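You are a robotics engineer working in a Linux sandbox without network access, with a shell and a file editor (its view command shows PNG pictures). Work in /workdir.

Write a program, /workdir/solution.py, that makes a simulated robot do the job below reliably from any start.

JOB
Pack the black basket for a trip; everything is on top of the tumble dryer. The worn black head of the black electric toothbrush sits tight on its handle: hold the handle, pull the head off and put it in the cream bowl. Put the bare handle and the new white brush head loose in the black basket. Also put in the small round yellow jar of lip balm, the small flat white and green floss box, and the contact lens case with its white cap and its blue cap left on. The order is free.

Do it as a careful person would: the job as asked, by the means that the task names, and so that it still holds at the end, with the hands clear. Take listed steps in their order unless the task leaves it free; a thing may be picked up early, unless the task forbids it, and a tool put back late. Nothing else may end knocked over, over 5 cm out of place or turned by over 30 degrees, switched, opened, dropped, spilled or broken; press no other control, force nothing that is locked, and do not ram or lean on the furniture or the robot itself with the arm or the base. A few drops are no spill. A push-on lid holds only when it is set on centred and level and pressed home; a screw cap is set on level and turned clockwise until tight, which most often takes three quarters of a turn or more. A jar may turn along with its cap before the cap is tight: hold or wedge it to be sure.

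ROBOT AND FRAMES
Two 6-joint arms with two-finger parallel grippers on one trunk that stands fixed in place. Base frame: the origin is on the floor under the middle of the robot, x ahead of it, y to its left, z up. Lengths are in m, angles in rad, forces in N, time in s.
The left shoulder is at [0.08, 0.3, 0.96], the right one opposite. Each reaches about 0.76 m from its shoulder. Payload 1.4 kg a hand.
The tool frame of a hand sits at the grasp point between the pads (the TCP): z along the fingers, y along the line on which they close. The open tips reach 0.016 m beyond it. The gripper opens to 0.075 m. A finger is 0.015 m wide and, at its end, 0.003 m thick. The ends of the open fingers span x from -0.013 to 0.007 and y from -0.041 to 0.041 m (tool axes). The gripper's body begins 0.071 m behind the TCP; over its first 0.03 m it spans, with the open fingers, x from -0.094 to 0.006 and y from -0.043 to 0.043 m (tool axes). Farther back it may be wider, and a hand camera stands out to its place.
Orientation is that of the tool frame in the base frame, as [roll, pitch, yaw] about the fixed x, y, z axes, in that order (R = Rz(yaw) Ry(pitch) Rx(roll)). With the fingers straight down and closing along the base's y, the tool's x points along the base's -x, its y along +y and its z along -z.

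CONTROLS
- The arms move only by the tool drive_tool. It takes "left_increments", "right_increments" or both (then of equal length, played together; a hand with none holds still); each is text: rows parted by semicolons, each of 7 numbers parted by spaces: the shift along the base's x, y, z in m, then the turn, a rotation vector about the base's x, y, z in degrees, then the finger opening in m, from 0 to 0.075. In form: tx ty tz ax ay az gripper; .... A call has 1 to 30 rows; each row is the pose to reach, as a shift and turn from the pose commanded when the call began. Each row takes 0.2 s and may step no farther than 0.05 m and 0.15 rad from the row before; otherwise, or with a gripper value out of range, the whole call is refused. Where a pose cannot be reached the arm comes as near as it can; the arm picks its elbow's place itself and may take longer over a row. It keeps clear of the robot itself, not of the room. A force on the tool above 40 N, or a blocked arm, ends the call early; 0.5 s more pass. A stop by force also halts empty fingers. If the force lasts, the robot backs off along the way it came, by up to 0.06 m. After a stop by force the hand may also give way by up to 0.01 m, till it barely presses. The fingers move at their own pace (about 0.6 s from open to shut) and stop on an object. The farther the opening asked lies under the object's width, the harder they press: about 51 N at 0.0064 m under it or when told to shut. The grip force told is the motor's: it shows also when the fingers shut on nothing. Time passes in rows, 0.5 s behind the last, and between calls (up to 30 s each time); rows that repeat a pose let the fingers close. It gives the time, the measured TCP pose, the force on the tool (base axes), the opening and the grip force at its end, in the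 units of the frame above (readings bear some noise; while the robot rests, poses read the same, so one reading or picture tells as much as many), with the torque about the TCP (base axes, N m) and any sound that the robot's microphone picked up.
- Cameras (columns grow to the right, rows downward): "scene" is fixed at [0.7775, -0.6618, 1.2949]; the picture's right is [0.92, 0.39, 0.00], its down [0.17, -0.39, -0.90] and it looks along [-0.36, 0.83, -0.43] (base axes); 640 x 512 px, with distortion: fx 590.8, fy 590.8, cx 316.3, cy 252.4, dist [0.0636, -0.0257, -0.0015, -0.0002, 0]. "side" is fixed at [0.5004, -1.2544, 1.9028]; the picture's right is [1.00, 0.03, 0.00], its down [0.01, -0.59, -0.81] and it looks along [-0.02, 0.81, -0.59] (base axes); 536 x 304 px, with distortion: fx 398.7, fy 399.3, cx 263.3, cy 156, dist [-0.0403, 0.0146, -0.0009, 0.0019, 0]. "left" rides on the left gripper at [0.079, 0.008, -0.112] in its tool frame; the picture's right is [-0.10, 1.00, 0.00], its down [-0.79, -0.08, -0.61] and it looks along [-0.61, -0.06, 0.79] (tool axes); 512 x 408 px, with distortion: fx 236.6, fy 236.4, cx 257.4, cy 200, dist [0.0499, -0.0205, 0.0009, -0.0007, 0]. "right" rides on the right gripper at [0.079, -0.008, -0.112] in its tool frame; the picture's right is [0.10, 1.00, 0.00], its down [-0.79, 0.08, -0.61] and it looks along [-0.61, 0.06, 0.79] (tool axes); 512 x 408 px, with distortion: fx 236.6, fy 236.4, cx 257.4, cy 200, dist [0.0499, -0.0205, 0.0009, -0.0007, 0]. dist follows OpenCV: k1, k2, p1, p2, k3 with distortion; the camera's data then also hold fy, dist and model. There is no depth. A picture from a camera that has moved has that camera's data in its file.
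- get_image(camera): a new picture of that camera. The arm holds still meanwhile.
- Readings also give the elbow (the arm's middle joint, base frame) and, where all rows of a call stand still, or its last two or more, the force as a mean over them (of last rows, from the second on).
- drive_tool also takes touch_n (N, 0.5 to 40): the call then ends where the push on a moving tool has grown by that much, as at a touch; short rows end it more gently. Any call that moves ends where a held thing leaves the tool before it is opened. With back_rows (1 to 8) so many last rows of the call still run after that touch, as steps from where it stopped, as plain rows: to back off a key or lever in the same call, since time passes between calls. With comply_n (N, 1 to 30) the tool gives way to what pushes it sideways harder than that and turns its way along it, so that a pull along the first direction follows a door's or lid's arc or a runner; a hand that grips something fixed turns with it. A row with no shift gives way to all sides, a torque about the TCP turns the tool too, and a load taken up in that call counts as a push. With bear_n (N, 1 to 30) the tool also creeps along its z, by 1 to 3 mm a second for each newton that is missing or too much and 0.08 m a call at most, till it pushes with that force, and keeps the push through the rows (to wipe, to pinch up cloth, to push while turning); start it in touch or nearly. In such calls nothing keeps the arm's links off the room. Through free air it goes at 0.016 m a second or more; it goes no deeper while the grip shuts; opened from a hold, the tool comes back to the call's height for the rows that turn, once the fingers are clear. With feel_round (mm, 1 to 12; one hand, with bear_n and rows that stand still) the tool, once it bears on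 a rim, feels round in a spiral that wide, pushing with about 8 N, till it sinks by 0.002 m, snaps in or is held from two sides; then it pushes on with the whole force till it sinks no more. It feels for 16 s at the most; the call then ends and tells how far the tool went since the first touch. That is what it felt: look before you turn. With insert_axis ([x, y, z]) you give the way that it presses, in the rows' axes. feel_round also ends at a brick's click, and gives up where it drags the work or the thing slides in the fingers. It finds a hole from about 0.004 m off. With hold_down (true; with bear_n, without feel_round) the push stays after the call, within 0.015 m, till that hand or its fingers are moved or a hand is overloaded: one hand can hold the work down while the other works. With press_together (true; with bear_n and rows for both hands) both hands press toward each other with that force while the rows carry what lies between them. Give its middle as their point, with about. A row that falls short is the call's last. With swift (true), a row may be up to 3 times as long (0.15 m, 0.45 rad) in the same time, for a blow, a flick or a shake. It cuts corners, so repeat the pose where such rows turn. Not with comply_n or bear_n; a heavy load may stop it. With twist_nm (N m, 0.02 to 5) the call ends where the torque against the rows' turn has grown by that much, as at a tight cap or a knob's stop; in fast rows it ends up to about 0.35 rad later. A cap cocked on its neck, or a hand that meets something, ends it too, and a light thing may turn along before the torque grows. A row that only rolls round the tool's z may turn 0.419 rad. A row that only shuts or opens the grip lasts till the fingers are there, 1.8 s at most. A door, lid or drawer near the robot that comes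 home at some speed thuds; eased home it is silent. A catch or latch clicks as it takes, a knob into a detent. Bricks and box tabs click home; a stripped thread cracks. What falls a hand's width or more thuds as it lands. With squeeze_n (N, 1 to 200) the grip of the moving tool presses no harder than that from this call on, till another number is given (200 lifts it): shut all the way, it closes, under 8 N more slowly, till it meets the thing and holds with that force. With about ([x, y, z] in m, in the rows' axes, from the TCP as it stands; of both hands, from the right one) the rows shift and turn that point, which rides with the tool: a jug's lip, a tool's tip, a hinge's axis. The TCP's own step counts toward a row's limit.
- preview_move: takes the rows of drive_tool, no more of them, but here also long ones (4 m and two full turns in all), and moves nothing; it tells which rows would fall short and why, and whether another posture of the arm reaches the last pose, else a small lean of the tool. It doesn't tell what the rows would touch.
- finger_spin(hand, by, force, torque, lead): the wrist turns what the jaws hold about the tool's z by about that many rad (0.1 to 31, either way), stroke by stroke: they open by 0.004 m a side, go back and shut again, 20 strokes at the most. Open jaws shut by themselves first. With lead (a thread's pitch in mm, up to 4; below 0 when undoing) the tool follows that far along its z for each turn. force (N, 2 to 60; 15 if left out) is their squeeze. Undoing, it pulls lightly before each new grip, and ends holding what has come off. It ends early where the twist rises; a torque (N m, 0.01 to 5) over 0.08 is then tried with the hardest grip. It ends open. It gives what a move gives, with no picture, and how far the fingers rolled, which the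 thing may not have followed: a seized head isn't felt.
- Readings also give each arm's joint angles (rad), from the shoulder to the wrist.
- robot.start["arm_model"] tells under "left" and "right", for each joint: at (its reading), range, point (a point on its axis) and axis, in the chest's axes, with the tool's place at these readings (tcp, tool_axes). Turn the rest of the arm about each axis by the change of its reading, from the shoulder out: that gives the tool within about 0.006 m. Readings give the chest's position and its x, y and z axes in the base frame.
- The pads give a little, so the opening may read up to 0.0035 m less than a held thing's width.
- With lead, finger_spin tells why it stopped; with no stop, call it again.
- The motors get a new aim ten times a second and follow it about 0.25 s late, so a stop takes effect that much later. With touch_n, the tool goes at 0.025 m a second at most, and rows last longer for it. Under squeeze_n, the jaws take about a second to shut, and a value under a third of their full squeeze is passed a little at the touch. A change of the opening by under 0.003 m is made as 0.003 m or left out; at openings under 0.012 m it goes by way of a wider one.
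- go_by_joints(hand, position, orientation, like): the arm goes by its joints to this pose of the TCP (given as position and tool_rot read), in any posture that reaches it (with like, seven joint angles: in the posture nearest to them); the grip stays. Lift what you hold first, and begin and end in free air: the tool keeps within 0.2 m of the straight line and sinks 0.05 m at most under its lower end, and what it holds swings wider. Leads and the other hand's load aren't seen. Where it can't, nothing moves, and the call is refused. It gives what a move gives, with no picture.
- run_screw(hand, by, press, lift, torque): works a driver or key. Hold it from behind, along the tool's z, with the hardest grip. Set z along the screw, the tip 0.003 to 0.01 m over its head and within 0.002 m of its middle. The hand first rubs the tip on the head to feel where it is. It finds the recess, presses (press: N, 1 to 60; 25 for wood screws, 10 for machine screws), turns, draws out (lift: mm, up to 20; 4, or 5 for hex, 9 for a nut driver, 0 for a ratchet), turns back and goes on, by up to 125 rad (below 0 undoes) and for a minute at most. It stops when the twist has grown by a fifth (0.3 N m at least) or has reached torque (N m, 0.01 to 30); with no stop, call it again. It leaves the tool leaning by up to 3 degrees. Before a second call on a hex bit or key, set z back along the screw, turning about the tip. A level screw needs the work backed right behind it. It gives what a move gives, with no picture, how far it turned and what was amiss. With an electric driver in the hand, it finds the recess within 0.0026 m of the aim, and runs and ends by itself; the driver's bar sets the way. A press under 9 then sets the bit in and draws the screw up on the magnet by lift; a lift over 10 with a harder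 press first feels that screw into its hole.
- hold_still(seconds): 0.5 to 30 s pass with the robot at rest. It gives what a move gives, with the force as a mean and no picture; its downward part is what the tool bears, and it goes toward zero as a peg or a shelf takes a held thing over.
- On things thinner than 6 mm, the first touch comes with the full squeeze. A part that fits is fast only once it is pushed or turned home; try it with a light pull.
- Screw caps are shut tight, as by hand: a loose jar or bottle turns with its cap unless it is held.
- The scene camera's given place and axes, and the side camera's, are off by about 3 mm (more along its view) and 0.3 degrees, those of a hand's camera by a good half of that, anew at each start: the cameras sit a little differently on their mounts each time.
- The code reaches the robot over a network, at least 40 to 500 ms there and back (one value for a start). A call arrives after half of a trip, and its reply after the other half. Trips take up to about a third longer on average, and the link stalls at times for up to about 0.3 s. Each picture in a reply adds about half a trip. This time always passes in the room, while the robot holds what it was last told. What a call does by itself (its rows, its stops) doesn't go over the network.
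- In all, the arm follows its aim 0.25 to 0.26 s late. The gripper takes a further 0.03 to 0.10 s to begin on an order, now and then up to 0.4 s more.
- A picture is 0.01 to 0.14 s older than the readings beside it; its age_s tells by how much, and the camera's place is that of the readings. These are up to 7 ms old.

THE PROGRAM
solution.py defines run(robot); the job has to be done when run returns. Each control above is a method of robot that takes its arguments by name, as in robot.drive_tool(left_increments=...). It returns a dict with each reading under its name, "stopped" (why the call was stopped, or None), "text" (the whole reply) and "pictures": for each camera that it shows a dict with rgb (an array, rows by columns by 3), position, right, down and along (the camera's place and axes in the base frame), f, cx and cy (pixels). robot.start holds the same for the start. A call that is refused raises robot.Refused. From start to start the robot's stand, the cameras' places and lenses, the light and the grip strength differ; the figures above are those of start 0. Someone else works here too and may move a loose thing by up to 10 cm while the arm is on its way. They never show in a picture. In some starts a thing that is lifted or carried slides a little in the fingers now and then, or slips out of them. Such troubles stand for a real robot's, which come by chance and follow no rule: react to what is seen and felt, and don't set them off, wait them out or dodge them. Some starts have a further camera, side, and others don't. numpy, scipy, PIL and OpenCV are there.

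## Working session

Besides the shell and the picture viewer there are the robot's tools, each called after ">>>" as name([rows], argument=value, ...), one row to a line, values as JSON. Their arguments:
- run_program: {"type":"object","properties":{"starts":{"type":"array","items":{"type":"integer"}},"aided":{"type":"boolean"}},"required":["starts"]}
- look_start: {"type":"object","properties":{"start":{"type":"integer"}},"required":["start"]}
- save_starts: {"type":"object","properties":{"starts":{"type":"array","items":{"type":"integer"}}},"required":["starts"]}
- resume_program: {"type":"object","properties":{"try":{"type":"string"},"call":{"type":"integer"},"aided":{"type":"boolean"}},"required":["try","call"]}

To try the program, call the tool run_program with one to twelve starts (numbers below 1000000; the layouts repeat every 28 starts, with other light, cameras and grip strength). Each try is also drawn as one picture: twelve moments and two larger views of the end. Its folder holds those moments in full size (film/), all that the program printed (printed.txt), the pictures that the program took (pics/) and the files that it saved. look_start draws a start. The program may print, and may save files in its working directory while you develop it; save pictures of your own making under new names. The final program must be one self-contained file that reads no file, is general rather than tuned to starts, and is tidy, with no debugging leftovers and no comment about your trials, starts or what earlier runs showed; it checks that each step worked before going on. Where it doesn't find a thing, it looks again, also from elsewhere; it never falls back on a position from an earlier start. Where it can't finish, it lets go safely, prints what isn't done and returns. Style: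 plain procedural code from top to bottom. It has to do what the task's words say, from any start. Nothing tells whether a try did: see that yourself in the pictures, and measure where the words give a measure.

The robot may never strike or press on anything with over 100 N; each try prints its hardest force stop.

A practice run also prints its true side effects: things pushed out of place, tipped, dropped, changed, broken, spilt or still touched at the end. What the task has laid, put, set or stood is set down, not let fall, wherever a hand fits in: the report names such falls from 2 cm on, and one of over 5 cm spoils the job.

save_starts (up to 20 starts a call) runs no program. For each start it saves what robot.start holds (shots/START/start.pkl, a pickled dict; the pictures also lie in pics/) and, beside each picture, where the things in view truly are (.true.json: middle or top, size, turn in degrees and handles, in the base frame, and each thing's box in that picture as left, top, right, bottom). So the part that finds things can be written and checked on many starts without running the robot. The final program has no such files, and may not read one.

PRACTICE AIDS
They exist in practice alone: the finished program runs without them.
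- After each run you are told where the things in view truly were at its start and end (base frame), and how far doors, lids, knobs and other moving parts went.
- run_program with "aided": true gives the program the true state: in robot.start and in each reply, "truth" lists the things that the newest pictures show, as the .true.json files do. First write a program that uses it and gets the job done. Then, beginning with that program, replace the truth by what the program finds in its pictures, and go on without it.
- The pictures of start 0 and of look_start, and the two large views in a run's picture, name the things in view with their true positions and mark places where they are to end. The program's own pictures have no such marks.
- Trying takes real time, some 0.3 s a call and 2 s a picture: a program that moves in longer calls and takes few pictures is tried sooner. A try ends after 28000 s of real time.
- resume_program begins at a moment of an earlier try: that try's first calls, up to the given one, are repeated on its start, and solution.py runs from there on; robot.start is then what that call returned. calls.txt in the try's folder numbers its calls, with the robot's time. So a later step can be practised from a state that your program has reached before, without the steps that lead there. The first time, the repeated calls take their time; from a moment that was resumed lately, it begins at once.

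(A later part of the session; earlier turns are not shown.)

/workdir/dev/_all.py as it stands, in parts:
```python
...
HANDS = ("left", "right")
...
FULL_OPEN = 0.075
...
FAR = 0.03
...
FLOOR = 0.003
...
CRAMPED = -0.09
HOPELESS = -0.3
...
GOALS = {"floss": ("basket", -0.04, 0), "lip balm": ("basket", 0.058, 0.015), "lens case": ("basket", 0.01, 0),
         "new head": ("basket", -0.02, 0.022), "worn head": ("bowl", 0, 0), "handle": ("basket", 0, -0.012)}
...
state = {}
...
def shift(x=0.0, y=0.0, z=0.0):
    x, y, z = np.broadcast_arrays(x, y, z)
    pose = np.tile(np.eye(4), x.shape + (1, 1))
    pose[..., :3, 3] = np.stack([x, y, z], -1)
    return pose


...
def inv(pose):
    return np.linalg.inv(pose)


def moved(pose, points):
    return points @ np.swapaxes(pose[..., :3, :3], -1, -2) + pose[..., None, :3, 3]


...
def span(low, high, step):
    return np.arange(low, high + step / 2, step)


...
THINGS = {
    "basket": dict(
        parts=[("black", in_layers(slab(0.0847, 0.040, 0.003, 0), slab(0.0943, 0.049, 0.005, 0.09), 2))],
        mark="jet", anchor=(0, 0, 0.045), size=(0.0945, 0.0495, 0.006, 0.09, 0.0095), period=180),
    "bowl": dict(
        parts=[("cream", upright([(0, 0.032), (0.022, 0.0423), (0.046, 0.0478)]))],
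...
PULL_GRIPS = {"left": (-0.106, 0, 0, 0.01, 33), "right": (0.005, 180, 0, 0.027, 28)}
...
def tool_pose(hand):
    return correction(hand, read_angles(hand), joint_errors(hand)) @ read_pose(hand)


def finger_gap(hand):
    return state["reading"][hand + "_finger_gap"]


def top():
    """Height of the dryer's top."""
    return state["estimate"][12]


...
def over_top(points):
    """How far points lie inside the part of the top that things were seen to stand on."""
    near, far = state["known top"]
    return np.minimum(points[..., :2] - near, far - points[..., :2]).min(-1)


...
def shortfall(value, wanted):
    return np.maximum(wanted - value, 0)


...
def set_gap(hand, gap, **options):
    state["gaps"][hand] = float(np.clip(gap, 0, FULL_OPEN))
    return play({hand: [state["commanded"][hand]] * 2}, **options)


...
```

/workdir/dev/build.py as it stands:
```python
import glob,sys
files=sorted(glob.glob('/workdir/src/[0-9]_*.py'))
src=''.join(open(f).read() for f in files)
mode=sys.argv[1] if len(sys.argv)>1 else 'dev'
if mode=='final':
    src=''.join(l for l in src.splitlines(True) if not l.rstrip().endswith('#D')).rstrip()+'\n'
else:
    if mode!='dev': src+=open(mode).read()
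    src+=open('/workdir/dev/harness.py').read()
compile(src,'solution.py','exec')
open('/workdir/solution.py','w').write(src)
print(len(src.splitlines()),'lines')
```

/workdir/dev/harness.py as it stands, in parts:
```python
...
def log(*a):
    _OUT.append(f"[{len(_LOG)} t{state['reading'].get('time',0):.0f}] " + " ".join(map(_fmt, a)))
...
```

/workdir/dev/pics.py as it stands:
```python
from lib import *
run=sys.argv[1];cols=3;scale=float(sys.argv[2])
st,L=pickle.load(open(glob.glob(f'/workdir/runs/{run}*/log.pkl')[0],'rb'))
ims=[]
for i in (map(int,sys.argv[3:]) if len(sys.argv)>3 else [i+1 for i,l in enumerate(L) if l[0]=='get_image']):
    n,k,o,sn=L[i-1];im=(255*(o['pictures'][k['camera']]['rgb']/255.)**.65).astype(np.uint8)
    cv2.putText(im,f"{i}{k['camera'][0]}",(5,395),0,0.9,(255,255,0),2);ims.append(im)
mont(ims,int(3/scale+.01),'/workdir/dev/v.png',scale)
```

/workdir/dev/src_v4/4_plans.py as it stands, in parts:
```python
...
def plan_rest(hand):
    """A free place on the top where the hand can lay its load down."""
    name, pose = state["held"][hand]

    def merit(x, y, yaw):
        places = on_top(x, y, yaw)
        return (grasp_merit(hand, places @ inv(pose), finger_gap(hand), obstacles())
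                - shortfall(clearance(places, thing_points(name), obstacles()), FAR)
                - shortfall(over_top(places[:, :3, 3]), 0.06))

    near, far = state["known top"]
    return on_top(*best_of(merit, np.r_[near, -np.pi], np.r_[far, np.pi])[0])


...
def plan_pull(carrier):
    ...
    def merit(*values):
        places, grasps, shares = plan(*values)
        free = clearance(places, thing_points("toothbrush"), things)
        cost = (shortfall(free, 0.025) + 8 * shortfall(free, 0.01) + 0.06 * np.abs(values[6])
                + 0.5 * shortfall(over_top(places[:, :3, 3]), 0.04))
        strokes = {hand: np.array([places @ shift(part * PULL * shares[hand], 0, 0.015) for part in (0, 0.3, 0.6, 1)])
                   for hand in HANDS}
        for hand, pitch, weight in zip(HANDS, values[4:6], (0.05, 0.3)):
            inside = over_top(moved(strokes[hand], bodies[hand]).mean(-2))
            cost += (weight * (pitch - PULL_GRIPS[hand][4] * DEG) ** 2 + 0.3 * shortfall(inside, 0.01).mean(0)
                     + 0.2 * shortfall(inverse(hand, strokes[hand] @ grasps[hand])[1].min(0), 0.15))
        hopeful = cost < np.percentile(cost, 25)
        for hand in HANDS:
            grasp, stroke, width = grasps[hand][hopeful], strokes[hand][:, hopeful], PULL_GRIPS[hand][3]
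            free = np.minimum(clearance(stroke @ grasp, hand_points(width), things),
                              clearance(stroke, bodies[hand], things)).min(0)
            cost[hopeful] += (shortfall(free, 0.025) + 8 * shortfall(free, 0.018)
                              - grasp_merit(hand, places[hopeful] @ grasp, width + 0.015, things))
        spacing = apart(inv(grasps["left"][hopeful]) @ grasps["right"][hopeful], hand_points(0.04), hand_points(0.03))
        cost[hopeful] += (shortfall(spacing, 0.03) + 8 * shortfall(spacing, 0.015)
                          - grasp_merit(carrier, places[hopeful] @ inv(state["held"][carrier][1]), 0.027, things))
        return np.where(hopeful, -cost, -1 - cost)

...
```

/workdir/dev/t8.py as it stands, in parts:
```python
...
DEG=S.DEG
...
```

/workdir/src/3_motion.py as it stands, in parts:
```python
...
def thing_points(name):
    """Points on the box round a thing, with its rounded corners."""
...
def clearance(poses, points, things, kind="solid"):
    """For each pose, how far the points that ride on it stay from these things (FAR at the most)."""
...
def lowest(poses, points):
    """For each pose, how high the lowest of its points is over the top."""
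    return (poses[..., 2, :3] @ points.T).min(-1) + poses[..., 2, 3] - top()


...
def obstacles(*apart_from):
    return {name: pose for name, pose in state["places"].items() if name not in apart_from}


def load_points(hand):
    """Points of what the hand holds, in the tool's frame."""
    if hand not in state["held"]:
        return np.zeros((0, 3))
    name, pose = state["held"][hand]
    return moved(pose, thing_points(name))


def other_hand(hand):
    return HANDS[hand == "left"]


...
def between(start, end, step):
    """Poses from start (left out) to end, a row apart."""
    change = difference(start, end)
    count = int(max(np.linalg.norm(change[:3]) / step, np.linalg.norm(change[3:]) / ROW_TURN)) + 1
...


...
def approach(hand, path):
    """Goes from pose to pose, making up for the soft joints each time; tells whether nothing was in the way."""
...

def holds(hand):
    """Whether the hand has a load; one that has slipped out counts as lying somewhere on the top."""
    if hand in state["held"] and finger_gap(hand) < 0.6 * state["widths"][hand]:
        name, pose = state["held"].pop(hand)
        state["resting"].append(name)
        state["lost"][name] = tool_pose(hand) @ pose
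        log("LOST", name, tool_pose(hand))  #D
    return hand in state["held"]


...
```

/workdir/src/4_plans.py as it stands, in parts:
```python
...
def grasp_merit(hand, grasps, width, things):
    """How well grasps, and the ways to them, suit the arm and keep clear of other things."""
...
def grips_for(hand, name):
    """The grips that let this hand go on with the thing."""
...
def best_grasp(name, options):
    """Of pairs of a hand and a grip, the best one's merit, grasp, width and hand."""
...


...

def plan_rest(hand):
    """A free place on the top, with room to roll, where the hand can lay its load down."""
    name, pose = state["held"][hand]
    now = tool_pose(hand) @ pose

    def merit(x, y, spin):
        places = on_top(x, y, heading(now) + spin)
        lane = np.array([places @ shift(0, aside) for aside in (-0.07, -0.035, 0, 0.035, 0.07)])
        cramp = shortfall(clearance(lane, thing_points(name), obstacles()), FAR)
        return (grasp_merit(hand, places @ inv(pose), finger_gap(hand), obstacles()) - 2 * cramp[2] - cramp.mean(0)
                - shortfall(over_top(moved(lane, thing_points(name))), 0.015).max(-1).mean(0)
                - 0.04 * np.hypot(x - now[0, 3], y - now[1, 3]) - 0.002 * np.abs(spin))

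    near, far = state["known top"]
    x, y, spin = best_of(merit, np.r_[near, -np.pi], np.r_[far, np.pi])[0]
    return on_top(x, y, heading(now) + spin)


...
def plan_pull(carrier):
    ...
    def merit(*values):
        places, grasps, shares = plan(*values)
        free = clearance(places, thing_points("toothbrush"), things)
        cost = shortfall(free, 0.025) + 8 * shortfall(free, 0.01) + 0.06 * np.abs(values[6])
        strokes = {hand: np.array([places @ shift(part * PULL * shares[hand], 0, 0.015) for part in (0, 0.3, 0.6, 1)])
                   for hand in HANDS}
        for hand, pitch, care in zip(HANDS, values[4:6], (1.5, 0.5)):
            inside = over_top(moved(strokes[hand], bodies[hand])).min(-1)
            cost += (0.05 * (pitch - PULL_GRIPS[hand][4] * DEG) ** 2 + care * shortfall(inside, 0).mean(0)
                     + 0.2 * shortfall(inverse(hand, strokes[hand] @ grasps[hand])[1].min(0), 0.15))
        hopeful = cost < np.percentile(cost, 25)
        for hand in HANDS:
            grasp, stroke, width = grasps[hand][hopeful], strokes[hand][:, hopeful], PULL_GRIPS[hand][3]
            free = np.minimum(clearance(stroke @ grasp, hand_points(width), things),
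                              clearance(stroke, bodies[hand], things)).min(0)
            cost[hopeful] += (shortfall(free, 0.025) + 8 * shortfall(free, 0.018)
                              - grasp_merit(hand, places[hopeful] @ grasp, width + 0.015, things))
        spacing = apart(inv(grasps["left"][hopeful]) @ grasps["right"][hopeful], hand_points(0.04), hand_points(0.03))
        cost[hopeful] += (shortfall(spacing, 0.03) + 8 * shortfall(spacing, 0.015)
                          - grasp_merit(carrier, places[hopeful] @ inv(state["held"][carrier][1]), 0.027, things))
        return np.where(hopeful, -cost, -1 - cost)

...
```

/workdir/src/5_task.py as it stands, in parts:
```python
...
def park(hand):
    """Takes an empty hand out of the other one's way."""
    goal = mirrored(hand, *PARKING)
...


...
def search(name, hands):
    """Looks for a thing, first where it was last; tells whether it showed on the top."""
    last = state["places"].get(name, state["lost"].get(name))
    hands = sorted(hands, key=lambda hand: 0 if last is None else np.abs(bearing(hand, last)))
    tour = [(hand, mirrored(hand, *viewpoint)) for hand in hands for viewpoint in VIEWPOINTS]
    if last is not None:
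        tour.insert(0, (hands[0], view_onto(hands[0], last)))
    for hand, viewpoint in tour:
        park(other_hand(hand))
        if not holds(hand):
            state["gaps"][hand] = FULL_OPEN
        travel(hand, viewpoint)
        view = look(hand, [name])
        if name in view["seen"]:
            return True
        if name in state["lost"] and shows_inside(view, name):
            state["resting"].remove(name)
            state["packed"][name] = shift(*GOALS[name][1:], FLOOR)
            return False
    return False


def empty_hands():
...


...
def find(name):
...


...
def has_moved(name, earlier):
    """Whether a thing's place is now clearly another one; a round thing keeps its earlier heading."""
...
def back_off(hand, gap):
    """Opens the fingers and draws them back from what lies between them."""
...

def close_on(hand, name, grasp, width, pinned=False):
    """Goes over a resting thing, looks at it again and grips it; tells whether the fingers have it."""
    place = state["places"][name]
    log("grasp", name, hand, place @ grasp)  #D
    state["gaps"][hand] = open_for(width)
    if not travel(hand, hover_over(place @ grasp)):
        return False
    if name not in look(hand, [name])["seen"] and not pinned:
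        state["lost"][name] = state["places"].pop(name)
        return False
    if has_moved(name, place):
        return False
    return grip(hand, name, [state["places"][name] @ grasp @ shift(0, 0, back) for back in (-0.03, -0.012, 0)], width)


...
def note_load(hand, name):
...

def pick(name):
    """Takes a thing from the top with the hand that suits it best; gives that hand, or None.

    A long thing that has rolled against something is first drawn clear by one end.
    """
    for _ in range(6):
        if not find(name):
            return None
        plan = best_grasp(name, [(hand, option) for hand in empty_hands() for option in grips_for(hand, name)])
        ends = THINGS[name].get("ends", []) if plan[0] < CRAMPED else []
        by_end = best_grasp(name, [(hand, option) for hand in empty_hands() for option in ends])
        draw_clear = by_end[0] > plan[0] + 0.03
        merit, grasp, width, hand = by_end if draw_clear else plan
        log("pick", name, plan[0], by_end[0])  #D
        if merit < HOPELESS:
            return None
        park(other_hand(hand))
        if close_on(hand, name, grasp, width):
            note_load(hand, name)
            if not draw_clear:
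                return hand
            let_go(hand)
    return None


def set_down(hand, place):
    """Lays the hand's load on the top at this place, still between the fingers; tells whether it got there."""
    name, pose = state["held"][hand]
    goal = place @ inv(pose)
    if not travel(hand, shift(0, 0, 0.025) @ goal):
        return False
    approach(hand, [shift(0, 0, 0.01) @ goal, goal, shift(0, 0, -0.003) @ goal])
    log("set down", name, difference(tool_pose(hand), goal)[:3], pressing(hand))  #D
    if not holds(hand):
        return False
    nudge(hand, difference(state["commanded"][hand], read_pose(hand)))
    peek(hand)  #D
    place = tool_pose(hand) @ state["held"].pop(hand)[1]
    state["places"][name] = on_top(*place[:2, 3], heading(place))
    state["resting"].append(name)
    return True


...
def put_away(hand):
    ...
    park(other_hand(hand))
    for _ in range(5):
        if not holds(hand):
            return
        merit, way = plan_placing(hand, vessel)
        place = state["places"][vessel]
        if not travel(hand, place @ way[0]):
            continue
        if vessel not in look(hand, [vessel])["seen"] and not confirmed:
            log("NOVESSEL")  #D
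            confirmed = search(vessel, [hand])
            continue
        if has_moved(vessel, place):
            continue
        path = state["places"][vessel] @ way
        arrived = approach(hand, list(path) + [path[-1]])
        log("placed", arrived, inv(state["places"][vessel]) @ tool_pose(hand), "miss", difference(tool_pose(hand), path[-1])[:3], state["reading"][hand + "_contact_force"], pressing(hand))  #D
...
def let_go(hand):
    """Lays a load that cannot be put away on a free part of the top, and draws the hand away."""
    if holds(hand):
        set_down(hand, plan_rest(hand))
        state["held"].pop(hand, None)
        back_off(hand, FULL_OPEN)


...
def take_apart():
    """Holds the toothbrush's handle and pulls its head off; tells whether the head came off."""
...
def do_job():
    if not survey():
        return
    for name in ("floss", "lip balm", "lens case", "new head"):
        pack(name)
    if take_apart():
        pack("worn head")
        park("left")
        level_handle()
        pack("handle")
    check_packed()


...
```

```bash
cd /workdir; python - <<'E'
def sub(p,*pairs):
    s=open(p).read()
    for a,b in pairs:
        assert s.count(a)==1,(p,a,s.count(a))
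        s=s.replace(a,b)
    open(p,'w').write(s)
sub('src/4_plans.py',
('''        for hand, pitch, care in zip(HANDS, values[4:6], (1.5, 0.5)):
            inside = over_top(moved(strokes[hand], bodies[hand])).min(-1)
            cost += (0.05 * (pitch - PULL_GRIPS[hand][4] * DEG) ** 2 + care * shortfall(inside, 0).mean(0)
''','''        cost += shortfall(over_top(moved(strokes["left"], bodies["left"]).mean(-2)), 0.01).mean(0)
        cost += shortfall(over_top(moved(strokes["right"], bodies["right"])).min(-1), -0.035).mean(0)
        for hand, pitch in zip(HANDS, values[4:6]):
            cost += (0.05 * (pitch - PULL_GRIPS[hand][4] * DEG) ** 2
'''),
('''        cost = shortfall(free, 0.025) + 8 * shortfall(free, 0.01) + 0.06 * np.abs(values[6])
''','''        cost = (shortfall(free, 0.025) + 8 * shortfall(free, 0.01) + 0.06 * np.abs(values[6])
                + 0.4 * shortfall(over_top(places[:, :3, 3]), 0.04))
'''))
E
cd dev; python t8.py 014_start21 014_start19 014_start20 012_start16 012_start17
```

```text
014_start21 [ 0.538 -0.01 ] [-0.139 -0.236  0.267  0.273]
pull plan -0.032 [0.408 0.142] [-99.  34.  27.  -8.] 0.004
    left rel [-0.111  0.266 -0.111  0.267] room [0.264 0.263 0.262 0.262] free [0.03 0.03 0.03 0.03]
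    right rel [-0.13   0.152 -0.149  0.034] room [0.242 0.799 0.854 0.888] free [0.03  0.02  0.025 0.03 ]
    spacing [0.027] gm [-0.] [-0.] carrier [-0.]
    3.3s
pull plan -0.071 [ 0.4   -0.181] [-80.  33.  34.  -3.] 0.942
    left rel [-0.158 -0.057 -0.178  0.054] room [0.856 1.036 1.027 0.922] free [0.023 0.03  0.03  0.03 ]
    right rel [-0.138 -0.171 -0.137 -0.178] room [0.426 0.41  0.402 0.394] free [0.03 0.03 0.03 0.03]
    spacing [0.039] gm [-0.008] [-0.] carrier [-0.]
    3.4s
014_start19 [0.477 0.075] [-0.13  -0.22   0.25   0.285]
pull plan -0.089 [0.347 0.222] [-99.  23.  34. -10.] 0.102
    left rel [-0.112  0.262 -0.11   0.274] room [0.106 0.079 0.067 0.054] free [0.03 0.03 0.03 0.03]
    right rel [-0.13   0.147 -0.147  0.041] room [0.231 0.845 1.134 1.158] free [0.03  0.023 0.027 0.03 ]
    spacing [0.022] gm [-0.011] [-0.] carrier [-0.012]
    3.3s
pull plan -0.079 [ 0.347 -0.033] [-77.  37.  36.  -0.] 0.572
    left rel [-0.157  0.005 -0.173  0.071] room [0.764 0.659 0.618 0.586] free [0.022 0.03  0.03  0.03 ]
    right rel [-0.13  -0.108 -0.119 -0.158] room [0.806 0.75  0.711 0.652] free [0.03 0.03 0.03 0.03]
    spacing [0.048] gm [-0.015] [-0.] carrier [-0.]
    3.1s
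014_start20 [0.486 0.025] [-0.132 -0.221  0.266  0.292]
pull plan -0.043 [0.355 0.193] [-97.  23.  34.  -9.] 0.028
    left rel [-0.118  0.284 -0.117  0.287] room [0.233 0.226 0.222 0.218] free [0.03 0.03 0.03 0.03]
    right rel [-0.131  0.169 -0.145  0.053] room [0.428 1.056 1.149 1.03 ] free [0.03  0.018 0.022 0.026]
    spacing [0.023] gm [-0.] [-0.] carrier [-0.]
    3.1s
pull plan -0.079 [ 0.358 -0.087] [-76.  37.  36.  -1.] 0.571
    left rel [-0.157  0.001 -0.173  0.068] room [0.937 0.798 0.738 0.685] free [0.022 0.03  0.03  0.03 ]
    right rel [-0.128 -0.111 -0.116 -0.161] room [0.638 0.516 0.454 0.391] free [0.03 0.03 0.03 0.03]
    spacing [0.05] gm [-0.016] [-0.] carrier [-0.]
    3.0s
012_start16 [0.478 0.079] [-0.116 -0.224  0.261  0.286]
pull plan -0.225 [0.361 0.223] [-103.   18.   37.   -9.] 0.003
    left rel [-0.091  0.258 -0.091  0.258] room [0.051 0.051 0.05  0.05 ] free [0.03 0.03 0.03 0.03]
    right rel [-0.116  0.145 -0.143  0.028] room [0.247 0.94  1.225 1.056] free [0.027 0.016 0.024 0.03 ]
    spacing [0.022] gm [-0.034] [-0.007] carrier [-0.022]
    3.2s
pull plan -0.098 [ 0.389 -0.112] [-62.  32.  34.  -1.] 1.0
    left rel [-0.143 -0.088 -0.199  0.018] room [1.082 0.756 0.619 0.499] free [0.018 0.03  0.03  0.03 ]
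    right rel [-0.089 -0.191 -0.089 -0.191] room [0.282 0.282 0.282 0.282] free [0.03 0.03 0.03 0.03]
    spacing [0.034] gm [-0.011] [-0.] carrier [-0.]
    3.1s
012_start17 [0.48  0.031] [-0.132 -0.225  0.263  0.29 ]
pull plan -0.04 [0.348 0.184] [-96.  30.  33. -10.] 0.087
    left rel [-0.119  0.268 -0.118  0.279] room [0.21  0.185 0.172 0.16 ] free [0.03 0.03 0.03 0.03]
    right rel [-0.132  0.153 -0.144  0.044] room [0.491 1.047 1.096 1.046] free [0.03  0.019 0.023 0.027]
    spacing [0.033] gm [-0.004] [-0.] carrier [-0.]
    3.1s
pull plan -0.081 [ 0.348 -0.082] [-78.  40.  35.   3.] 0.648
    left rel [-0.157  0.    -0.174  0.076] room [0.803 0.662 0.606 0.559] free [0.023 0.03  0.03  0.03 ]
    right rel [-0.132 -0.113 -0.123 -0.154] room [0.624 0.569 0.54  0.51 ] free [0.03 0.03 0.03 0.03]
    spacing [0.054] gm [-0.014] [-0.] carrier [-0.]
    3.1s
```

```bash
cd /workdir; python - <<'E'
def sub(p,*pairs):
    s=open(p).read()
    for a,b in pairs:
        assert s.count(a)==1,(p,a,s.count(a))
        s=s.replace(a,b)
    open(p,'w').write(s)
sub('src/4_plans.py',
('''        cost += shortfall(over_top(moved(strokes["left"], bodies["left"]).mean(-2)), 0.01).mean(0)
        cost += shortfall(over_top(moved(strokes["right"], bodies["right"])).min(-1), -0.035).mean(0)
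        for hand, pitch in zip(HANDS, values[4:6]):
            cost += (0.05 * (pitch - PULL_GRIPS[hand][4] * DEG) ** 2
''','''        for hand, pitch in zip(HANDS, values[4:6]):
            inside = over_top(moved(strokes[hand], bodies[hand]).mean(-2))
            cost += (0.05 * (pitch - PULL_GRIPS[hand][4] * DEG) ** 2 + 0.5 * shortfall(inside, 0.01).mean(0)
'''),
('''                + 0.4 * shortfall(over_top(places[:, :3, 3]), 0.04))
''','''                + 0.5 * shortfall(over_top(places[:, :3, 3]), 0.04)
                + 0.06 * np.linalg.norm(places[:, :2, 3] - things["bowl"][:2, 3], axis=1))
'''))
E
cd dev; python t8.py 014_start21 014_start19 014_start20 012_start16 012_start17 012_start18 | grep -v "s$"
```

```text
014_start21 [ 0.538 -0.01 ] [-0.139 -0.236  0.267  0.273]
pull plan -0.056 [0.412 0.142] [-105.   28.   37.   -7.] 0.0
    left rel [-0.096  0.264 -0.096  0.264] room [0.217 0.217 0.217 0.217] free [0.03 0.03 0.03 0.03]
    right rel [-0.126  0.152 -0.157  0.036] room [0.561 1.063 1.106 0.992] free [0.03  0.026 0.03  0.03 ]
    spacing [0.035] gm [-0.] [-0.] carrier [-0.003]
pull plan -0.071 [ 0.417 -0.137] [-72.  40.  30.  -0.] 0.361
    left rel [-0.156 -0.016 -0.169  0.025] room [1.11  1.028 0.975 0.924] free [0.023 0.03  0.03  0.03 ]
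    right rel [-0.121 -0.126 -0.098 -0.199] room [0.346 0.254 0.205 0.15 ] free [0.03 0.03 0.03 0.03]
    spacing [0.043] gm [-0.015] [-0.] carrier [-0.]
014_start19 [0.477 0.075] [-0.13  -0.22   0.25   0.285]
pull plan -0.119 [0.347 0.221] [-107.   15.   39.   -4.] 0.0
    left rel [-0.097  0.257 -0.097  0.257] room [0.075 0.075 0.075 0.075] free [0.03 0.03 0.03 0.03]
    right rel [-0.13   0.146 -0.165  0.031] room [0.365 1.078 1.161 0.981] free [0.028 0.03  0.03  0.03 ]
    spacing [0.02] gm [-0.012] [-0.01] carrier [-0.008]
pull plan -0.07 [ 0.392 -0.097] [-57.  38.  27.   0.] 0.65
    left rel [-0.147 -0.074 -0.189 -0.009] room [0.899 0.691 0.596 0.509] free [0.021 0.03  0.03  0.03 ]
    right rel [-0.085 -0.172 -0.062 -0.208] room [0.304 0.226 0.188 0.151] free [0.03 0.03 0.03 0.03]
    spacing [0.035] gm [-0.014] [-0.] carrier [-0.]
014_start20 [0.486 0.025] [-0.132 -0.221  0.266  0.292]
pull plan -0.07 [0.355 0.201] [-101.   23.   40.   -5.] 0.0
    left rel [-0.11  0.29 -0.11  0.29] room [0.148 0.148 0.148 0.148] free [0.03 0.03 0.03 0.03]
    right rel [-0.132  0.176 -0.154  0.058] room [0.519 1.184 1.101 0.943] free [0.03  0.021 0.03  0.03 ]
    spacing [0.033] gm [-0.007] [-0.] carrier [-0.]
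pull plan -0.079 [ 0.381 -0.151] [-67.  37.  28.   1.] 0.75
    left rel [-0.15  -0.069 -0.185  0.014] room [1.134 0.898 0.787 0.684] free [0.022 0.03  0.03  0.03 ]
    right rel [-0.105 -0.176 -0.094 -0.204] room [0.302 0.239 0.208 0.178] free [0.03 0.03 0.03 0.03]
    spacing [0.033] gm [-0.014] [-0.] carrier [-0.001]
012_start16 [0.478 0.079] [-0.116 -0.224  0.261  0.286]
pull plan -0.266 [0.361 0.219] [-98.  18.  35. -10.] 0.006
    left rel [-0.1    0.256 -0.1    0.256] room [0.135 0.134 0.133 0.132] free [0.03 0.03 0.03 0.03]
    right rel [-0.116  0.141 -0.133  0.023] room [0.222 0.885 1.166 1.107] free [0.022 0.009 0.013 0.019]
    spacing [0.02] gm [-0.007] [-0.004] carrier [-0.023]
pull plan -0.079 [ 0.383 -0.124] [-62.  39.  23.   1.] 0.884
    left rel [-0.15  -0.1   -0.2   -0.007] room [0.954 0.672 0.549 0.44 ] free [0.03 0.03 0.03 0.03]
    right rel [-0.095 -0.202 -0.088 -0.215] room [0.354 0.328 0.314 0.301] free [0.03 0.03 0.03 0.03]
    spacing [0.03] gm [-0.] [-0.] carrier [-0.]
012_start17 [0.48  0.031] [-0.132 -0.225  0.263  0.29 ]
pull plan -0.066 [0.348 0.2  ] [-99.  21.  38.  -8.] 0.0
    left rel [-0.114  0.284 -0.114  0.284] room [0.217 0.217 0.217 0.217] free [0.03 0.03 0.03 0.03]
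    right rel [-0.132  0.17  -0.151  0.051] room [0.551 1.184 1.099 0.941] free [0.03  0.022 0.03  0.03 ]
    spacing [0.029] gm [-0.] [-0.] carrier [-0.]
pull plan -0.074 [ 0.384 -0.147] [-63.  39.  23.   0.] 0.679
    left rel [-0.149 -0.075 -0.187 -0.003] room [1.012 0.78  0.675 0.578] free [0.024 0.03  0.03  0.03 ]
    right rel [-0.096 -0.178 -0.078 -0.212] room [0.332 0.257 0.22  0.184] free [0.03 0.03 0.03 0.03]
    spacing [0.03] gm [-0.012] [-0.] carrier [-0.003]
012_start18 [ 0.528 -0.022] [-0.124 -0.228  0.275  0.281]
pull plan -0.068 [0.409 0.141] [-105.   25.   38.  -10.] 0.042
    left rel [-0.087  0.275 -0.086  0.279] room [0.195 0.186 0.181 0.177] free [0.03 0.03 0.03 0.03]
    right rel [-0.118  0.163 -0.149  0.052] room [0.705 1.214 1.052 0.909] free [0.03  0.025 0.03  0.03 ]
    spacing [0.034] gm [-0.002] [-0.] carrier [-0.]
pull plan -0.094 [ 0.404 -0.153] [-73.  40.  26.  -3.] 0.539
    left rel [-0.159 -0.021 -0.178  0.041] room [1.131 0.957 0.878 0.805] free [0.024 0.03  0.03  0.03 ]
    right rel [-0.124 -0.132 -0.107 -0.184] room [0.383 0.27  0.215 0.16 ] free [0.03 0.03 0.03 0.03]
    spacing [0.037] gm [-0.013] [-0.] carrier [-0.]
```

```bash
cd /workdir; python - <<'E'
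p='src/5_task.py';s=open(p).read()
s=s.replace('    if take_apart():\n','    if find("bowl") and take_apart():\n');open(p,'w').write(s)
E
cat > dev/only_brush.py <<'E'


_survey = survey
_pack = pack
_FIRST = ("floss", "lip balm", "lens case", "new head")
def survey():
    state["resting"] = ["mug", "bowl", "toothbrush"]
    for hand in HANDS:
        set_gap(hand, FULL_OPEN)
    ok = _survey()
    b = state["places"]["basket"][:2, 3]
    state["known top"] = b + [-0.13, -0.222], b + [0.26, 0.288]
    return ok
def pack(name):
    if name in _FIRST:
        state["packed"][name] = shift(*GOALS[name][1:], FLOOR)
    else:
        _pack(name)
def check_packed():
    pass
E
python dev/build.py dev/only_brush.py; sed -n 180,186p runs/015_start22/calls.txt | cut -c1-150
```

```text
1665 lines
180 260.4 s drive_tool
181 261.6 s drive_tool
182 262.9 s drive_tool
183 263.9 s drive_tool
184 266.1 s drive_tool
185 266.2 s get_image
186 270.2 s drive_tool
```

>>> resume_program(try="015_start22", call=185, aided=true)

```text
start 22: the program ran to its end; ended at 384 s after 68 calls; force stops 0; side effects: none; picture: runs/016_start22/film.png
truly, at the start (base frame, m): electric toothbrush middle [0.506, 0.22, 0.866], turned -90.0 degrees; black brush basket top [0.48, 0.08, 0.853], turned 0.0 degrees; lip balm jar middle [0.54, -0.03, 0.863], turned -90.0 degrees; sealed floss box middle [0.47, 0.32, 0.858], turned -90.0 degrees; contact lens case middle [0.45, -0.04, 0.856], turned 0.0 degrees; new brush head middle [0.519, -0.131, 0.856], turned 0.0 degrees; worn brush head middle [0.389, 0.22, 0.865], turned -90.0 degrees; tumble dryer water tank middle [0.378, 0.308, 0.768], slid to 0.0 (shut 0.0, open 0.2); lather bowl middle [0.6, 0.32, 0.873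], turned -90.0 degrees; tumble dryer start button middle [0.304, -0.135, 0.76], slid to -0.0 (shut 0.0, open 0.002); tumble dryer program dial middle [0.296, 0.125, 0.776], turned to 0.0 degrees (shut 0.0, open 315.0); black brush basket middle [0.48, 0.08, 0.895], turned 0.0 degrees; washing machine start button middle [0.324, 0.495, 0.76], slid to -0.0 (shut 0.0, open 0.002); white lens case cap middle [0.434, -0.04, 0.86], turned 0.0 degrees; blue lens case cap middle [0.466, -0.04, 0.86], turned 0.0 degrees; blue hand towel middle [0.581, 0.585, 0.858], its own corners [[0.428, 0.484, 0.855], [0.728, 0.484, 0.854], [0.729, 0.492, 0.863], [0.431, 0.493, 0.864]], 58% lying open
truly, at the end (base frame, m): electric toothbrush middle [0.508, 0.138, 0.864], turned -92.0 degrees; black brush basket top [0.481, 0.079, 0.853], turned 0.0 degrees; lip balm jar middle [0.533, 0.091, 0.867], turned -68.0 degrees; sealed floss box middle [0.442, 0.075, 0.862], turned -175.0 degrees; new brush head middle [0.454, 0.089, 0.876], turned -5.0 degrees; tumble dryer water tank middle [0.378, 0.308, 0.768], slid to 0.0 (shut 0.0, open 0.2); worn brush head middle [0.392, 0.14, 0.862], turned -92.0 degrees; lather bowl middle [0.6, 0.32, 0.873], turned -90.0 degrees; tumble dryer program dial middle [0.296, 0.125, 0.776], turned to 0.0 degrees (shut 0.0, open 315.0); blue lens case cap middle [0.494, 0.1, 0.864], turned 82.0 degrees; black brush basket middle [0.481, 0.079, 0.895], turned 0.0 degrees; tumble dryer start button middle [0.304, -0.135, 0.76], slid to -0.0 (shut 0.0, open 0.002); white lens case cap middle [0.49, 0.068, 0.864], turned 82.0 degrees; blue hand towel middle [0.581, 0.585, 0.858], its own corners [[0.428, 0.484, 0.855], [0.728, 0.484, 0.854], [0.729, 0.492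, 0.863], [0.431, 0.493, 0.864]], 58% lying open; tumble dryer power button middle [0.304, -0.03, 0.76], slid to -0.0 (shut 0.0, open 0.002)
truly, parts that move: tumble dryer water tank slides from 0 (shut) to 200 (open) mm: 0 at the start, 0 to 0 on the way, 0 at the end; tumble dryer start button slides from 0 (shut) to 2 (open) mm: -0 at the start, -0 to -0 on the way, -0 at the end; tumble dryer program dial turns from 0 (shut) to 315 (open) degrees: 0 at the start, 0 to 0 on the way, 0 at the end; washing machine start button slides from 0 (shut) to 2 (open) mm: -0 at the start, -0 to -0 on the way, -0 at the end; tumble dryer power button slides from 0 (shut) to 2 (open) mm: -0 at the start, -0 to -0 on the way, -0 at the end; tumble dryer door turns from 0 (shut) to 130 (open) degrees: 0 at the start, 0 to 0 on the way, 0 at the end; washing machine power button slides from 0 (shut) to 2 (open) mm: -0 at the start, -0 to -0 on the way, -0 at the end
Not done: the worn head is not known to be in the bowl.
Not done: the handle is not known to be in the basket.
```

```bash
cd /workdir; grep -v "travel" runs/016_start22/log.txt | cut -c1-150 | head -40
```

```text
[3 t269] SHORT left hand out of reach, approached as far as the arm can: row 4 (row 4: joint 4 at its end (1 is at the shoulder); short
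[5 t273] look left  |baske 2,-11,-0 |tooth -1,-2,1
[7 t276] look left  |baske -7,-13,-2 |bowl 2,-16
[9 t280] look left  |baske -3,-7,-0 |mug -9,-3 |bowl 1,-4 |tooth 2,-4,-1
[12 t285] look right  |baske 2,-1,1
[14 t287] look right  |baske 4,1,1
[16 t290] look right  |baske 4,1,1
[17 t293] pick toothbrush -0.1754 -0.0719
[17 t293] grasp toothbrush right <0.372,0.138,0.871|178,-20,4>
[20 t302] look right  |baske 7,2,1
[24 t314] look left  |baske 3,5,1 |bowl -4,4 |tooth 17,4,0
[24 t314] pick toothbrush -0.1893 -0.1312
[24 t314] grasp toothbrush left <0.384,0.153,0.872|-1,36,-15>
[26 t319] look left  |baske -1,8,2 |bowl 0,16 |tooth -5,8,1
[26 t319] pick toothbrush -0.1762 -0.0732
[26 t319] grasp toothbrush left <0.361,0.154,0.871|0,40,-15>
[28 t322] look left  |baske -2,8,2 |bowl -4,17 |tooth -8,9,1
[31 t325] down True 0.0011 miss [0.0025,-0.0009,-0.001] [-9.4, 3.2, 7.3] press -0.0007
[33 t326] peek left  |baske -2,8,2 |bowl -4,17
[34 t327] gap 0.0078 54.9
[38 t336] look left  |baske -4,11,2 |bowl -18,13
[40 t339] look left  |baske -3,11,2 |bowl -6,16
[42 t342] look left  |baske -4,11,2 |bowl -15,14
[44 t345] look left  |baske -4,11,2 |mug 9,16 |bowl -12,19
[46 t347] look left  |baske -4,12,2 |bowl -17,12
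[48 t350] look left  |baske -4,12,2 |bowl -15,20
[50 t354] look left  |baske -4,11,2 |bowl -11,16
[52 t357] look left  |baske -5,12,2
[55 t362] look right  |baske -4,14,2
[57 t365] look right  |baske -4,15,2 |mug 15,28
[59 t368] look right  |baske -3,15,3
[61 t371] look right  |baske -3,15,3 |mug 12,22
[63 t374] look right 
[65 t377] look right  |baske -3,16,3 |mug 18,27
[67 t380] look right  |baske -2,16,3
[68 t384] packed ['floss', 'lip balm', 'lens case', 'new head']
cpu 11
```

```bash
cd /workdir; sed -n '/\[34 t/,/\[40 t/p' runs/016_start22/log.txt | cut -c1-150; cd dev; python pics.py 016_start22 0.8 20 28 33 38 40 46
```

```text
[34 t327] gap 0.0078 54.9
[34 t327] travel left 19 margin -0.0216 top 0.9623
[36 t332] travel left 18 margin 0.0100 top 0.9959
[38 t336] look left  |baske -4,11,2 |bowl -18,13
[38 t336] travel left 10 margin 0.0100 top 1.04
[40 t339] look left  |baske -3,11,2 |bowl -6,16
```

View /workdir/dev/v.png

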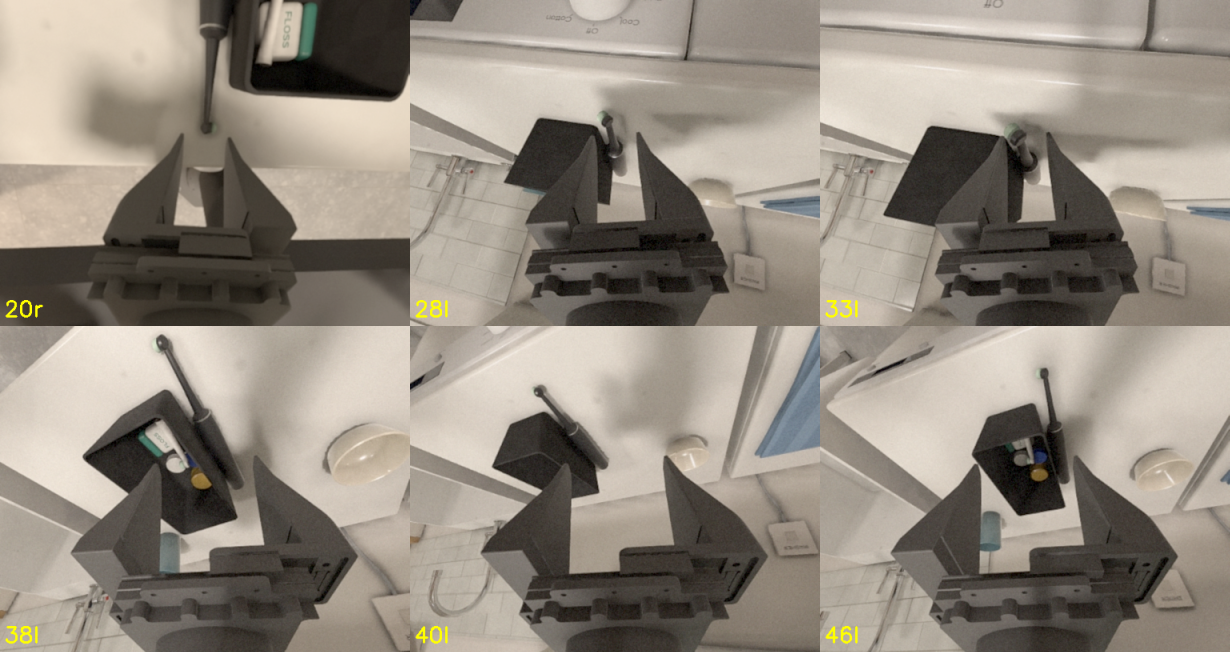

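```bash
cd /workdir; cat > dev/ed.py <<'E'
def sub(p,*pairs):
    p='/workdir/src/'+p;s=open(p).read()
    for a,b in pairs:
        assert s.count(a)==1,(p,a,s.count(a))
        s=s.replace(a,b)
    open(p,'w').write(s)
E
cd dev; python - <<'E'
from ed import sub
sub('4_plans.py',
('''def plan_rest(hand):
''','''def room_to_roll(name, places, things):
    """The merit of places on the top: a thing there has room at both its sides and is far from the edges."""
    lane = np.array([places @ shift(0, aside) for aside in (-0.07, -0.035, 0, 0.035, 0.07)])
    cramp = shortfall(clearance(lane, thing_points(name), things), FAR)
    return -2 * cramp[2] - cramp.mean(0) - shortfall(over_top(moved(lane, thing_points(name))), 0.015).max(-1).mean(0)


def plan_rest(hand):
'''),
('''    """A free place on the top, with room to roll, where the hand can lay its load down."""
''','''    """A free place on the top where the hand can lay its load down."""
'''),
('''        lane = np.array([places @ shift(0, aside) for aside in (-0.07, -0.035, 0, 0.035, 0.07)])
        cramp = shortfall(clearance(lane, thing_points(name), obstacles()), FAR)
        return (grasp_merit(hand, places @ inv(pose), finger_gap(hand), obstacles()) - 2 * cramp[2] - cramp.mean(0)
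                - shortfall(over_top(moved(lane, thing_points(name))), 0.015).max(-1).mean(0)
                - 0.04 * np.hypot(x - now[0, 3], y - now[1, 3]) - 0.002 * np.abs(spin))
''','''        return (grasp_merit(hand, places @ inv(pose), finger_gap(hand), obstacles())
                + room_to_roll(name, places, obstacles())
                - 0.04 * np.hypot(x - now[0, 3], y - now[1, 3]) - 0.002 * np.abs(spin))
'''))
s=open('/workdir/src/5_task.py').read()
a=s.index('def pick(name):');b=s.index('def set_down(')
s=s[:a]+'''def draw_clear(hand, name):
    """Slides a gripped thing sideways to where it has more room, and lets go of it."""
    place = state["places"][name]
    asides = span(-0.07, 0.07, 0.01)
    options = place @ shift(0, asides)
    merits = room_to_roll(name, options, obstacles(name)) - 0.05 * np.abs(asides)
    state["places"][name] = options[merits.argmax()]
    start, change = tool_pose(hand), state["places"][name][:3, 3] - place[:3, 3]
    approach(hand, [shift(*share * change + [0, 0, rise]) @ start for share, rise in ((0.3, 0.004), (1, 0.004), (1, 0))])
    back_off(hand, finger_gap(hand) + 0.026)


def pick(name):
    """Takes a thing from the top with the hand that suits it best; gives that hand, or None.

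    A long thing that has rolled against something is first drawn clear by one end.
    """
    missed_at = None
    for _ in range(6):
        if not find(name):
            break
        confirmed = missed_at is not None and not has_moved(name, missed_at)
        plan = best_grasp(name, [(hand, option) for hand in empty_hands() for option in grips_for(hand, name)])
        ends = THINGS[name].get("ends", []) if plan[0] < CRAMPED else []
        by_end = best_grasp(name, [(hand, option) for hand in empty_hands() for option in ends])
        cramped = by_end[0] > plan[0] + 0.03
        merit, grasp, width, hand = by_end if cramped else plan
        log("pick", name, plan[0], by_end[0])  #D
        if merit < HOPELESS:
            break
        park(other_hand(hand))
        gripped = close_on(hand, name, grasp, width, confirmed)
        missed_at = None if name in state["places"] else state["lost"][name]
        if gripped and cramped:
            draw_clear(hand, name)
        elif gripped:
            note_load(hand, name)
            return hand
    return None


'''+s[b:]
open('/workdir/src/5_task.py','w').write(s)
sub('5_task.py',
('''def close_on(hand, name, grasp, width, pinned=False):
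    """Goes over a resting thing, looks at it again and grips it; tells whether the fingers have it."""
''','''def close_on(hand, name, grasp, width, confirmed):
    """Goes over a resting thing, looks at it again and grips it; tells whether the fingers have it.

    Unless its place is confirmed in another way, a thing that does not show is left to be searched for.
    """
'''),
('["seen"] and not pinned:','["seen"] and not confirmed:'),
('''    if holds(hand):
        set_down(hand, plan_rest(hand))
        state["held"].pop(hand, None)
        back_off(hand, FULL_OPEN)
''','''    if not holds(hand):
        return
    if not set_down(hand, plan_rest(hand)) and holds(hand):
        height = lowest(tool_pose(hand), load_points(hand))
        approach(hand, between(tool_pose(hand), shift(0, 0, -height) @ tool_pose(hand), 0.015))
        note_loss(hand)
    back_off(hand, FULL_OPEN)
'''))
sub('3_motion.py',
('''def holds(hand):
    """Whether the hand has a load; one that has slipped out counts as lying somewhere on the top."""
    if hand in state["held"] and finger_gap(hand) < 0.6 * state["widths"][hand]:
        name, pose = state["held"].pop(hand)
        state["resting"].append(name)
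        state["lost"][name] = tool_pose(hand) @ pose
        log("LOST", name, tool_pose(hand))  #D
''','''def note_loss(hand):
    """From now on the hand's load counts as lying somewhere on the top."""
    name, pose = state["held"].pop(hand)
    state["resting"].append(name)
    state["lost"][name] = tool_pose(hand) @ pose
    log("LOST", name, tool_pose(hand))  #D


def holds(hand):
    """Whether the hand has a load that has not slipped out."""
    if hand in state["held"] and finger_gap(hand) < 0.6 * state["widths"][hand]:
        note_loss(hand)
'''))
E
cd ..; python dev/build.py dev/only_brush.py
```

```text
1697 lines
```

>>> resume_program(try="015_start22", call=185, aided=true)

```text
start 22: the program ran to its end; ended at 477 s after 136 calls; force stops 0; side effects: none; picture: runs/017_start22/film.png
truly, at the start (base frame, m): electric toothbrush middle [0.506, 0.22, 0.866], turned -90.0 degrees; black brush basket top [0.48, 0.08, 0.853], turned 0.0 degrees; lip balm jar middle [0.54, -0.03, 0.863], turned -90.0 degrees; sealed floss box middle [0.47, 0.32, 0.858], turned -90.0 degrees; contact lens case middle [0.45, -0.04, 0.856], turned 0.0 degrees; new brush head middle [0.519, -0.131, 0.856], turned 0.0 degrees; worn brush head middle [0.389, 0.22, 0.865], turned -90.0 degrees; tumble dryer water tank middle [0.378, 0.308, 0.768], slid to 0.0 (shut 0.0, open 0.2); lather bowl middle [0.6, 0.32, 0.873], turned -90.0 degrees; tumble dryer start button middle [0.304, -0.135, 0.76], slid to -0.0 (shut 0.0, open 0.002); tumble dryer program dial middle [0.296, 0.125, 0.776], turned to 0.0 degrees (shut 0.0, open 315.0); black brush basket middle [0.48, 0.08, 0.895], turned 0.0 degrees; washing machine start button middle [0.324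, 0.495, 0.76], slid to -0.0 (shut 0.0, open 0.002); white lens case cap middle [0.434, -0.04, 0.86], turned 0.0 degrees; blue lens case cap middle [0.466, -0.04, 0.86], turned 0.0 degrees; blue hand towel middle [0.581, 0.585, 0.858], its own corners [[0.428, 0.484, 0.855], [0.728, 0.484, 0.854], [0.729, 0.492, 0.863], [0.431, 0.493, 0.864]], 58% lying open
truly, at the end (base frame, m): electric toothbrush middle [0.471, 0.087, 0.893], turned -88.0 degrees; lip balm jar middle [0.533, 0.09, 0.867], turned -68.0 degrees; sealed floss box middle [0.442, 0.078, 0.862], turned -176.0 degrees; new brush head middle [0.455, 0.099, 0.875], turned 53.0 degrees; tumble dryer water tank middle [0.378, 0.308, 0.768], slid to 0.0 (shut 0.0, open 0.2); worn brush head middle [0.593, 0.323, 0.882], turned 98.0 degrees; lather bowl middle [0.6, 0.32, 0.873], turned -90.0 degrees; toothbrush power button middle [0.498, 0.084, 0.912], slid to -0.0 (shut 0.0, open 0.003); tumble dryer program dial middle [0.296, 0.125, 0.776], turned to 0.0 degrees (shut 0.0, open 315.0); blue lens case cap middle [0.494, 0.099, 0.864], turned 82.0 degrees; black brush basket middle [0.481, 0.079, 0.895], turned 0.0 degrees; tumble dryer start button middle [0.304, -0.135, 0.76], slid to -0.0 (shut 0.0, open 0.002); white lens case cap middle [0.49, 0.068, 0.864], turned 82.0 degrees; blue hand towel middle [0.581, 0.585, 0.858], its own corners [[0.428, 0.484, 0.855], [0.728, 0.484, 0.854], [0.729, 0.492, 0.863], [0.431, 0.493, 0.864]], 58% lying open
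truly, parts that move: tumble dryer water tank slides from 0 (shut) to 200 (open) mm: 0 at the start, 0 to 0 on the way, 0 at the end; tumble dryer start button slides from 0 (shut) to 2 (open) mm: -0 at the start, -0 to -0 on the way, -0 at the end; tumble dryer program dial turns from 0 (shut) to 315 (open) degrees: 0 at the start, 0 to 0 on the way, 0 at the end; washing machine start button slides from 0 (shut) to 2 (open) mm: -0 at the start, -0 to -0 on the way, -0 at the end; tumble dryer power button slides from 0 (shut) to 2 (open) mm: -0 at the start, -0 to -0 on the way, -0 at the end; tumble dryer door turns from 0 (shut) to 130 (open) degrees: 0 at the start, 0 to 0 on the way, 0 at the end; toothbrush power button slides from 0 (shut) to 3 (open) mm: -0 at the start, -0 to -0 on the way, -0 at the end
```

```bash
cd /workdir; grep -v "travel" runs/017_start22/log.txt | cut -c1-150 | sed -n '8,70p' | grep -v " pull \["
```

```text
[17 t293] pick toothbrush -0.1859 -0.0545
[17 t293] grasp toothbrush right <0.370,0.138,0.869|178,-19,1>
[21 t307] look right  |baske 5,2,1
[26 t323] look left  |baske 2,4,1 |bowl -3,3
[28 t327] look left  |baske -0,6,1 |bowl -2,10 |tooth -1,15,4
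[28 t327] pick toothbrush -0.1841 -0.0754
[28 t327] grasp toothbrush left <0.365,0.155,0.871|3,40,-15>
[30 t331] look left  |baske -2,7,2 |bowl 0,19 |tooth -6,8,1
[33 t334] down True 0.0014 miss [0.0036,-0.0013,-0.0014] [-10.8, 3.8, 8.0] press -0.0009
[35 t335] peek left  |baske -2,7,2 |bowl 0,19
[36 t336] gap 0.0085 54.7
[41 t342] pick toothbrush -0.0082 -inf
[41 t342] grasp toothbrush left <0.454,0.215,0.868|-0,34,-0>
[43 t345] look left  |baske -3,7,2 |bowl -5,16 |tooth -10,10,1
[46 t348] down True -0.0002 miss [0.0031,-0.001,0.0002] [-5.4, 0.6, 5.5] press 0.0036
[48 t349] peek left  |baske -3,7,2 |bowl -5,16
[49 t350] gap 0.0274 55
[49 t350] handover plan -0.0254 [0.4058,-0.0788,0.1268] [-53.,-33.]
[56 t369] peek right  |baske -3,7,2 |bowl -5,16 ||held tooth -3,8,5 y-32 t32/87 foot0.958
[57 t370] handover gap 0.0270
[60 t377] pull plan -0.0763 [0.3857,-0.1038] [-61.,39.,22.,1.] 0.7149
[64 t388] set down toothbrush [-0.0021,0.0001,-0.0064] 0.0173
[66 t389] peek right  |baske -3,7,2 |bowl -5,16 ||held tooth -2,4,1 y180 t0/88 foot0.852
[70 t393] down True 0.0029 miss [-0.0011,0.0003,-0.0027] [7.0, 0.9, 2.9] press 0.0013
[72 t394] peek right  |baske -3,7,2 |bowl -5,16
[73 t395] gap 0.0272 54.9
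[73 t395] grasp toothbrush left <0.338,-0.010,0.868|-62,39,0>
[75 t399] look left  |baske -4,8,2 |tooth -2,4,-179
[78 t403] down True 0.0031 miss [0.0003,-0.0013,-0.0032] [-1.9, 3.3, 6.0] press 0.0012
[80 t404] peek left  |baske -4,8,2 |bowl -5,16
[81 t405] gap 0.0102 55.1
[88 t412] HEARD heard: pop
[88 t413] plan worn head left merit -0.0735 [-0.0037,-0.0001,0.0099] [0.,23.,0.,6.] 0.0286
[91 t421] look left  |bowl -16,20 ||held worn  -14,21,-6 y-159 t23/55 foot0.898 ||held handl -1,3,2 y-177 t9/89 foot0.859
[96 t426] placed True <0.004,0.001,0.035|4,23,0> miss [-0.0006,-0.0007,-0.0009] [-7.0, -0.5, -1.2] -0.0020
[97 t426] peek left  |baske -4,8,2 |bowl -16,20 ||held worn  -15,21,-7 y-157 t26/53 foot0.861 ||held handl -1,3,2 y-177 t9/89 foot0.859
[104 t432] peek left  |baske -4,8,2 |bowl -16,20 ||held handl -0,3,2 y-178 t9/89 foot0.859
[110 t445] set down handle [-0.0057,-0.0023,-0.0026] 0.0189
[112 t446] peek right  |baske -4,8,2 |bowl -16,20 ||held handl -1,3,3 y-179 t2/90 foot0.844
[116 t450] down True 0.0042 miss [-0.002,-0.0007,-0.0042] [4.8, 4.1, 5.3] press 0.0098
[118 t450] peek right  |baske -4,8,2 |bowl -16,20
[119 t452] gap 0.0272 54.8
[119 t452] plan handle right merit -0.0783 [-0.0069,0.0106,0.0161] [-39.,24.,10.,9.] 0.0088
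[121 t458] look right  |baske -3,8,2 |mug 11,9 |bowl -8,18 ||held handl -6,9,2 y-176 t17/80 foot0.94
[127 t465] placed True <-0.010,0.012,0.049|2,25,11> miss [-0.0014,-0.0023,-0.0045] [-9.5, -8.9, -1.0] 0.0098
[128 t465] peek right  |baske -3,8,2 |bowl -8,18 ||held handl -5,8,1 y-177 t13/85 foot0.872
[135 t472] peek right  |baske -3,8,2 |bowl -8,18
[136 t477] packed ['floss', 'lip balm', 'lens case', 'new head', 'worn head', 'handle']
cpu 15
```

```bash
cd /workdir; python dev/build.py
```

```text
1677 lines
```

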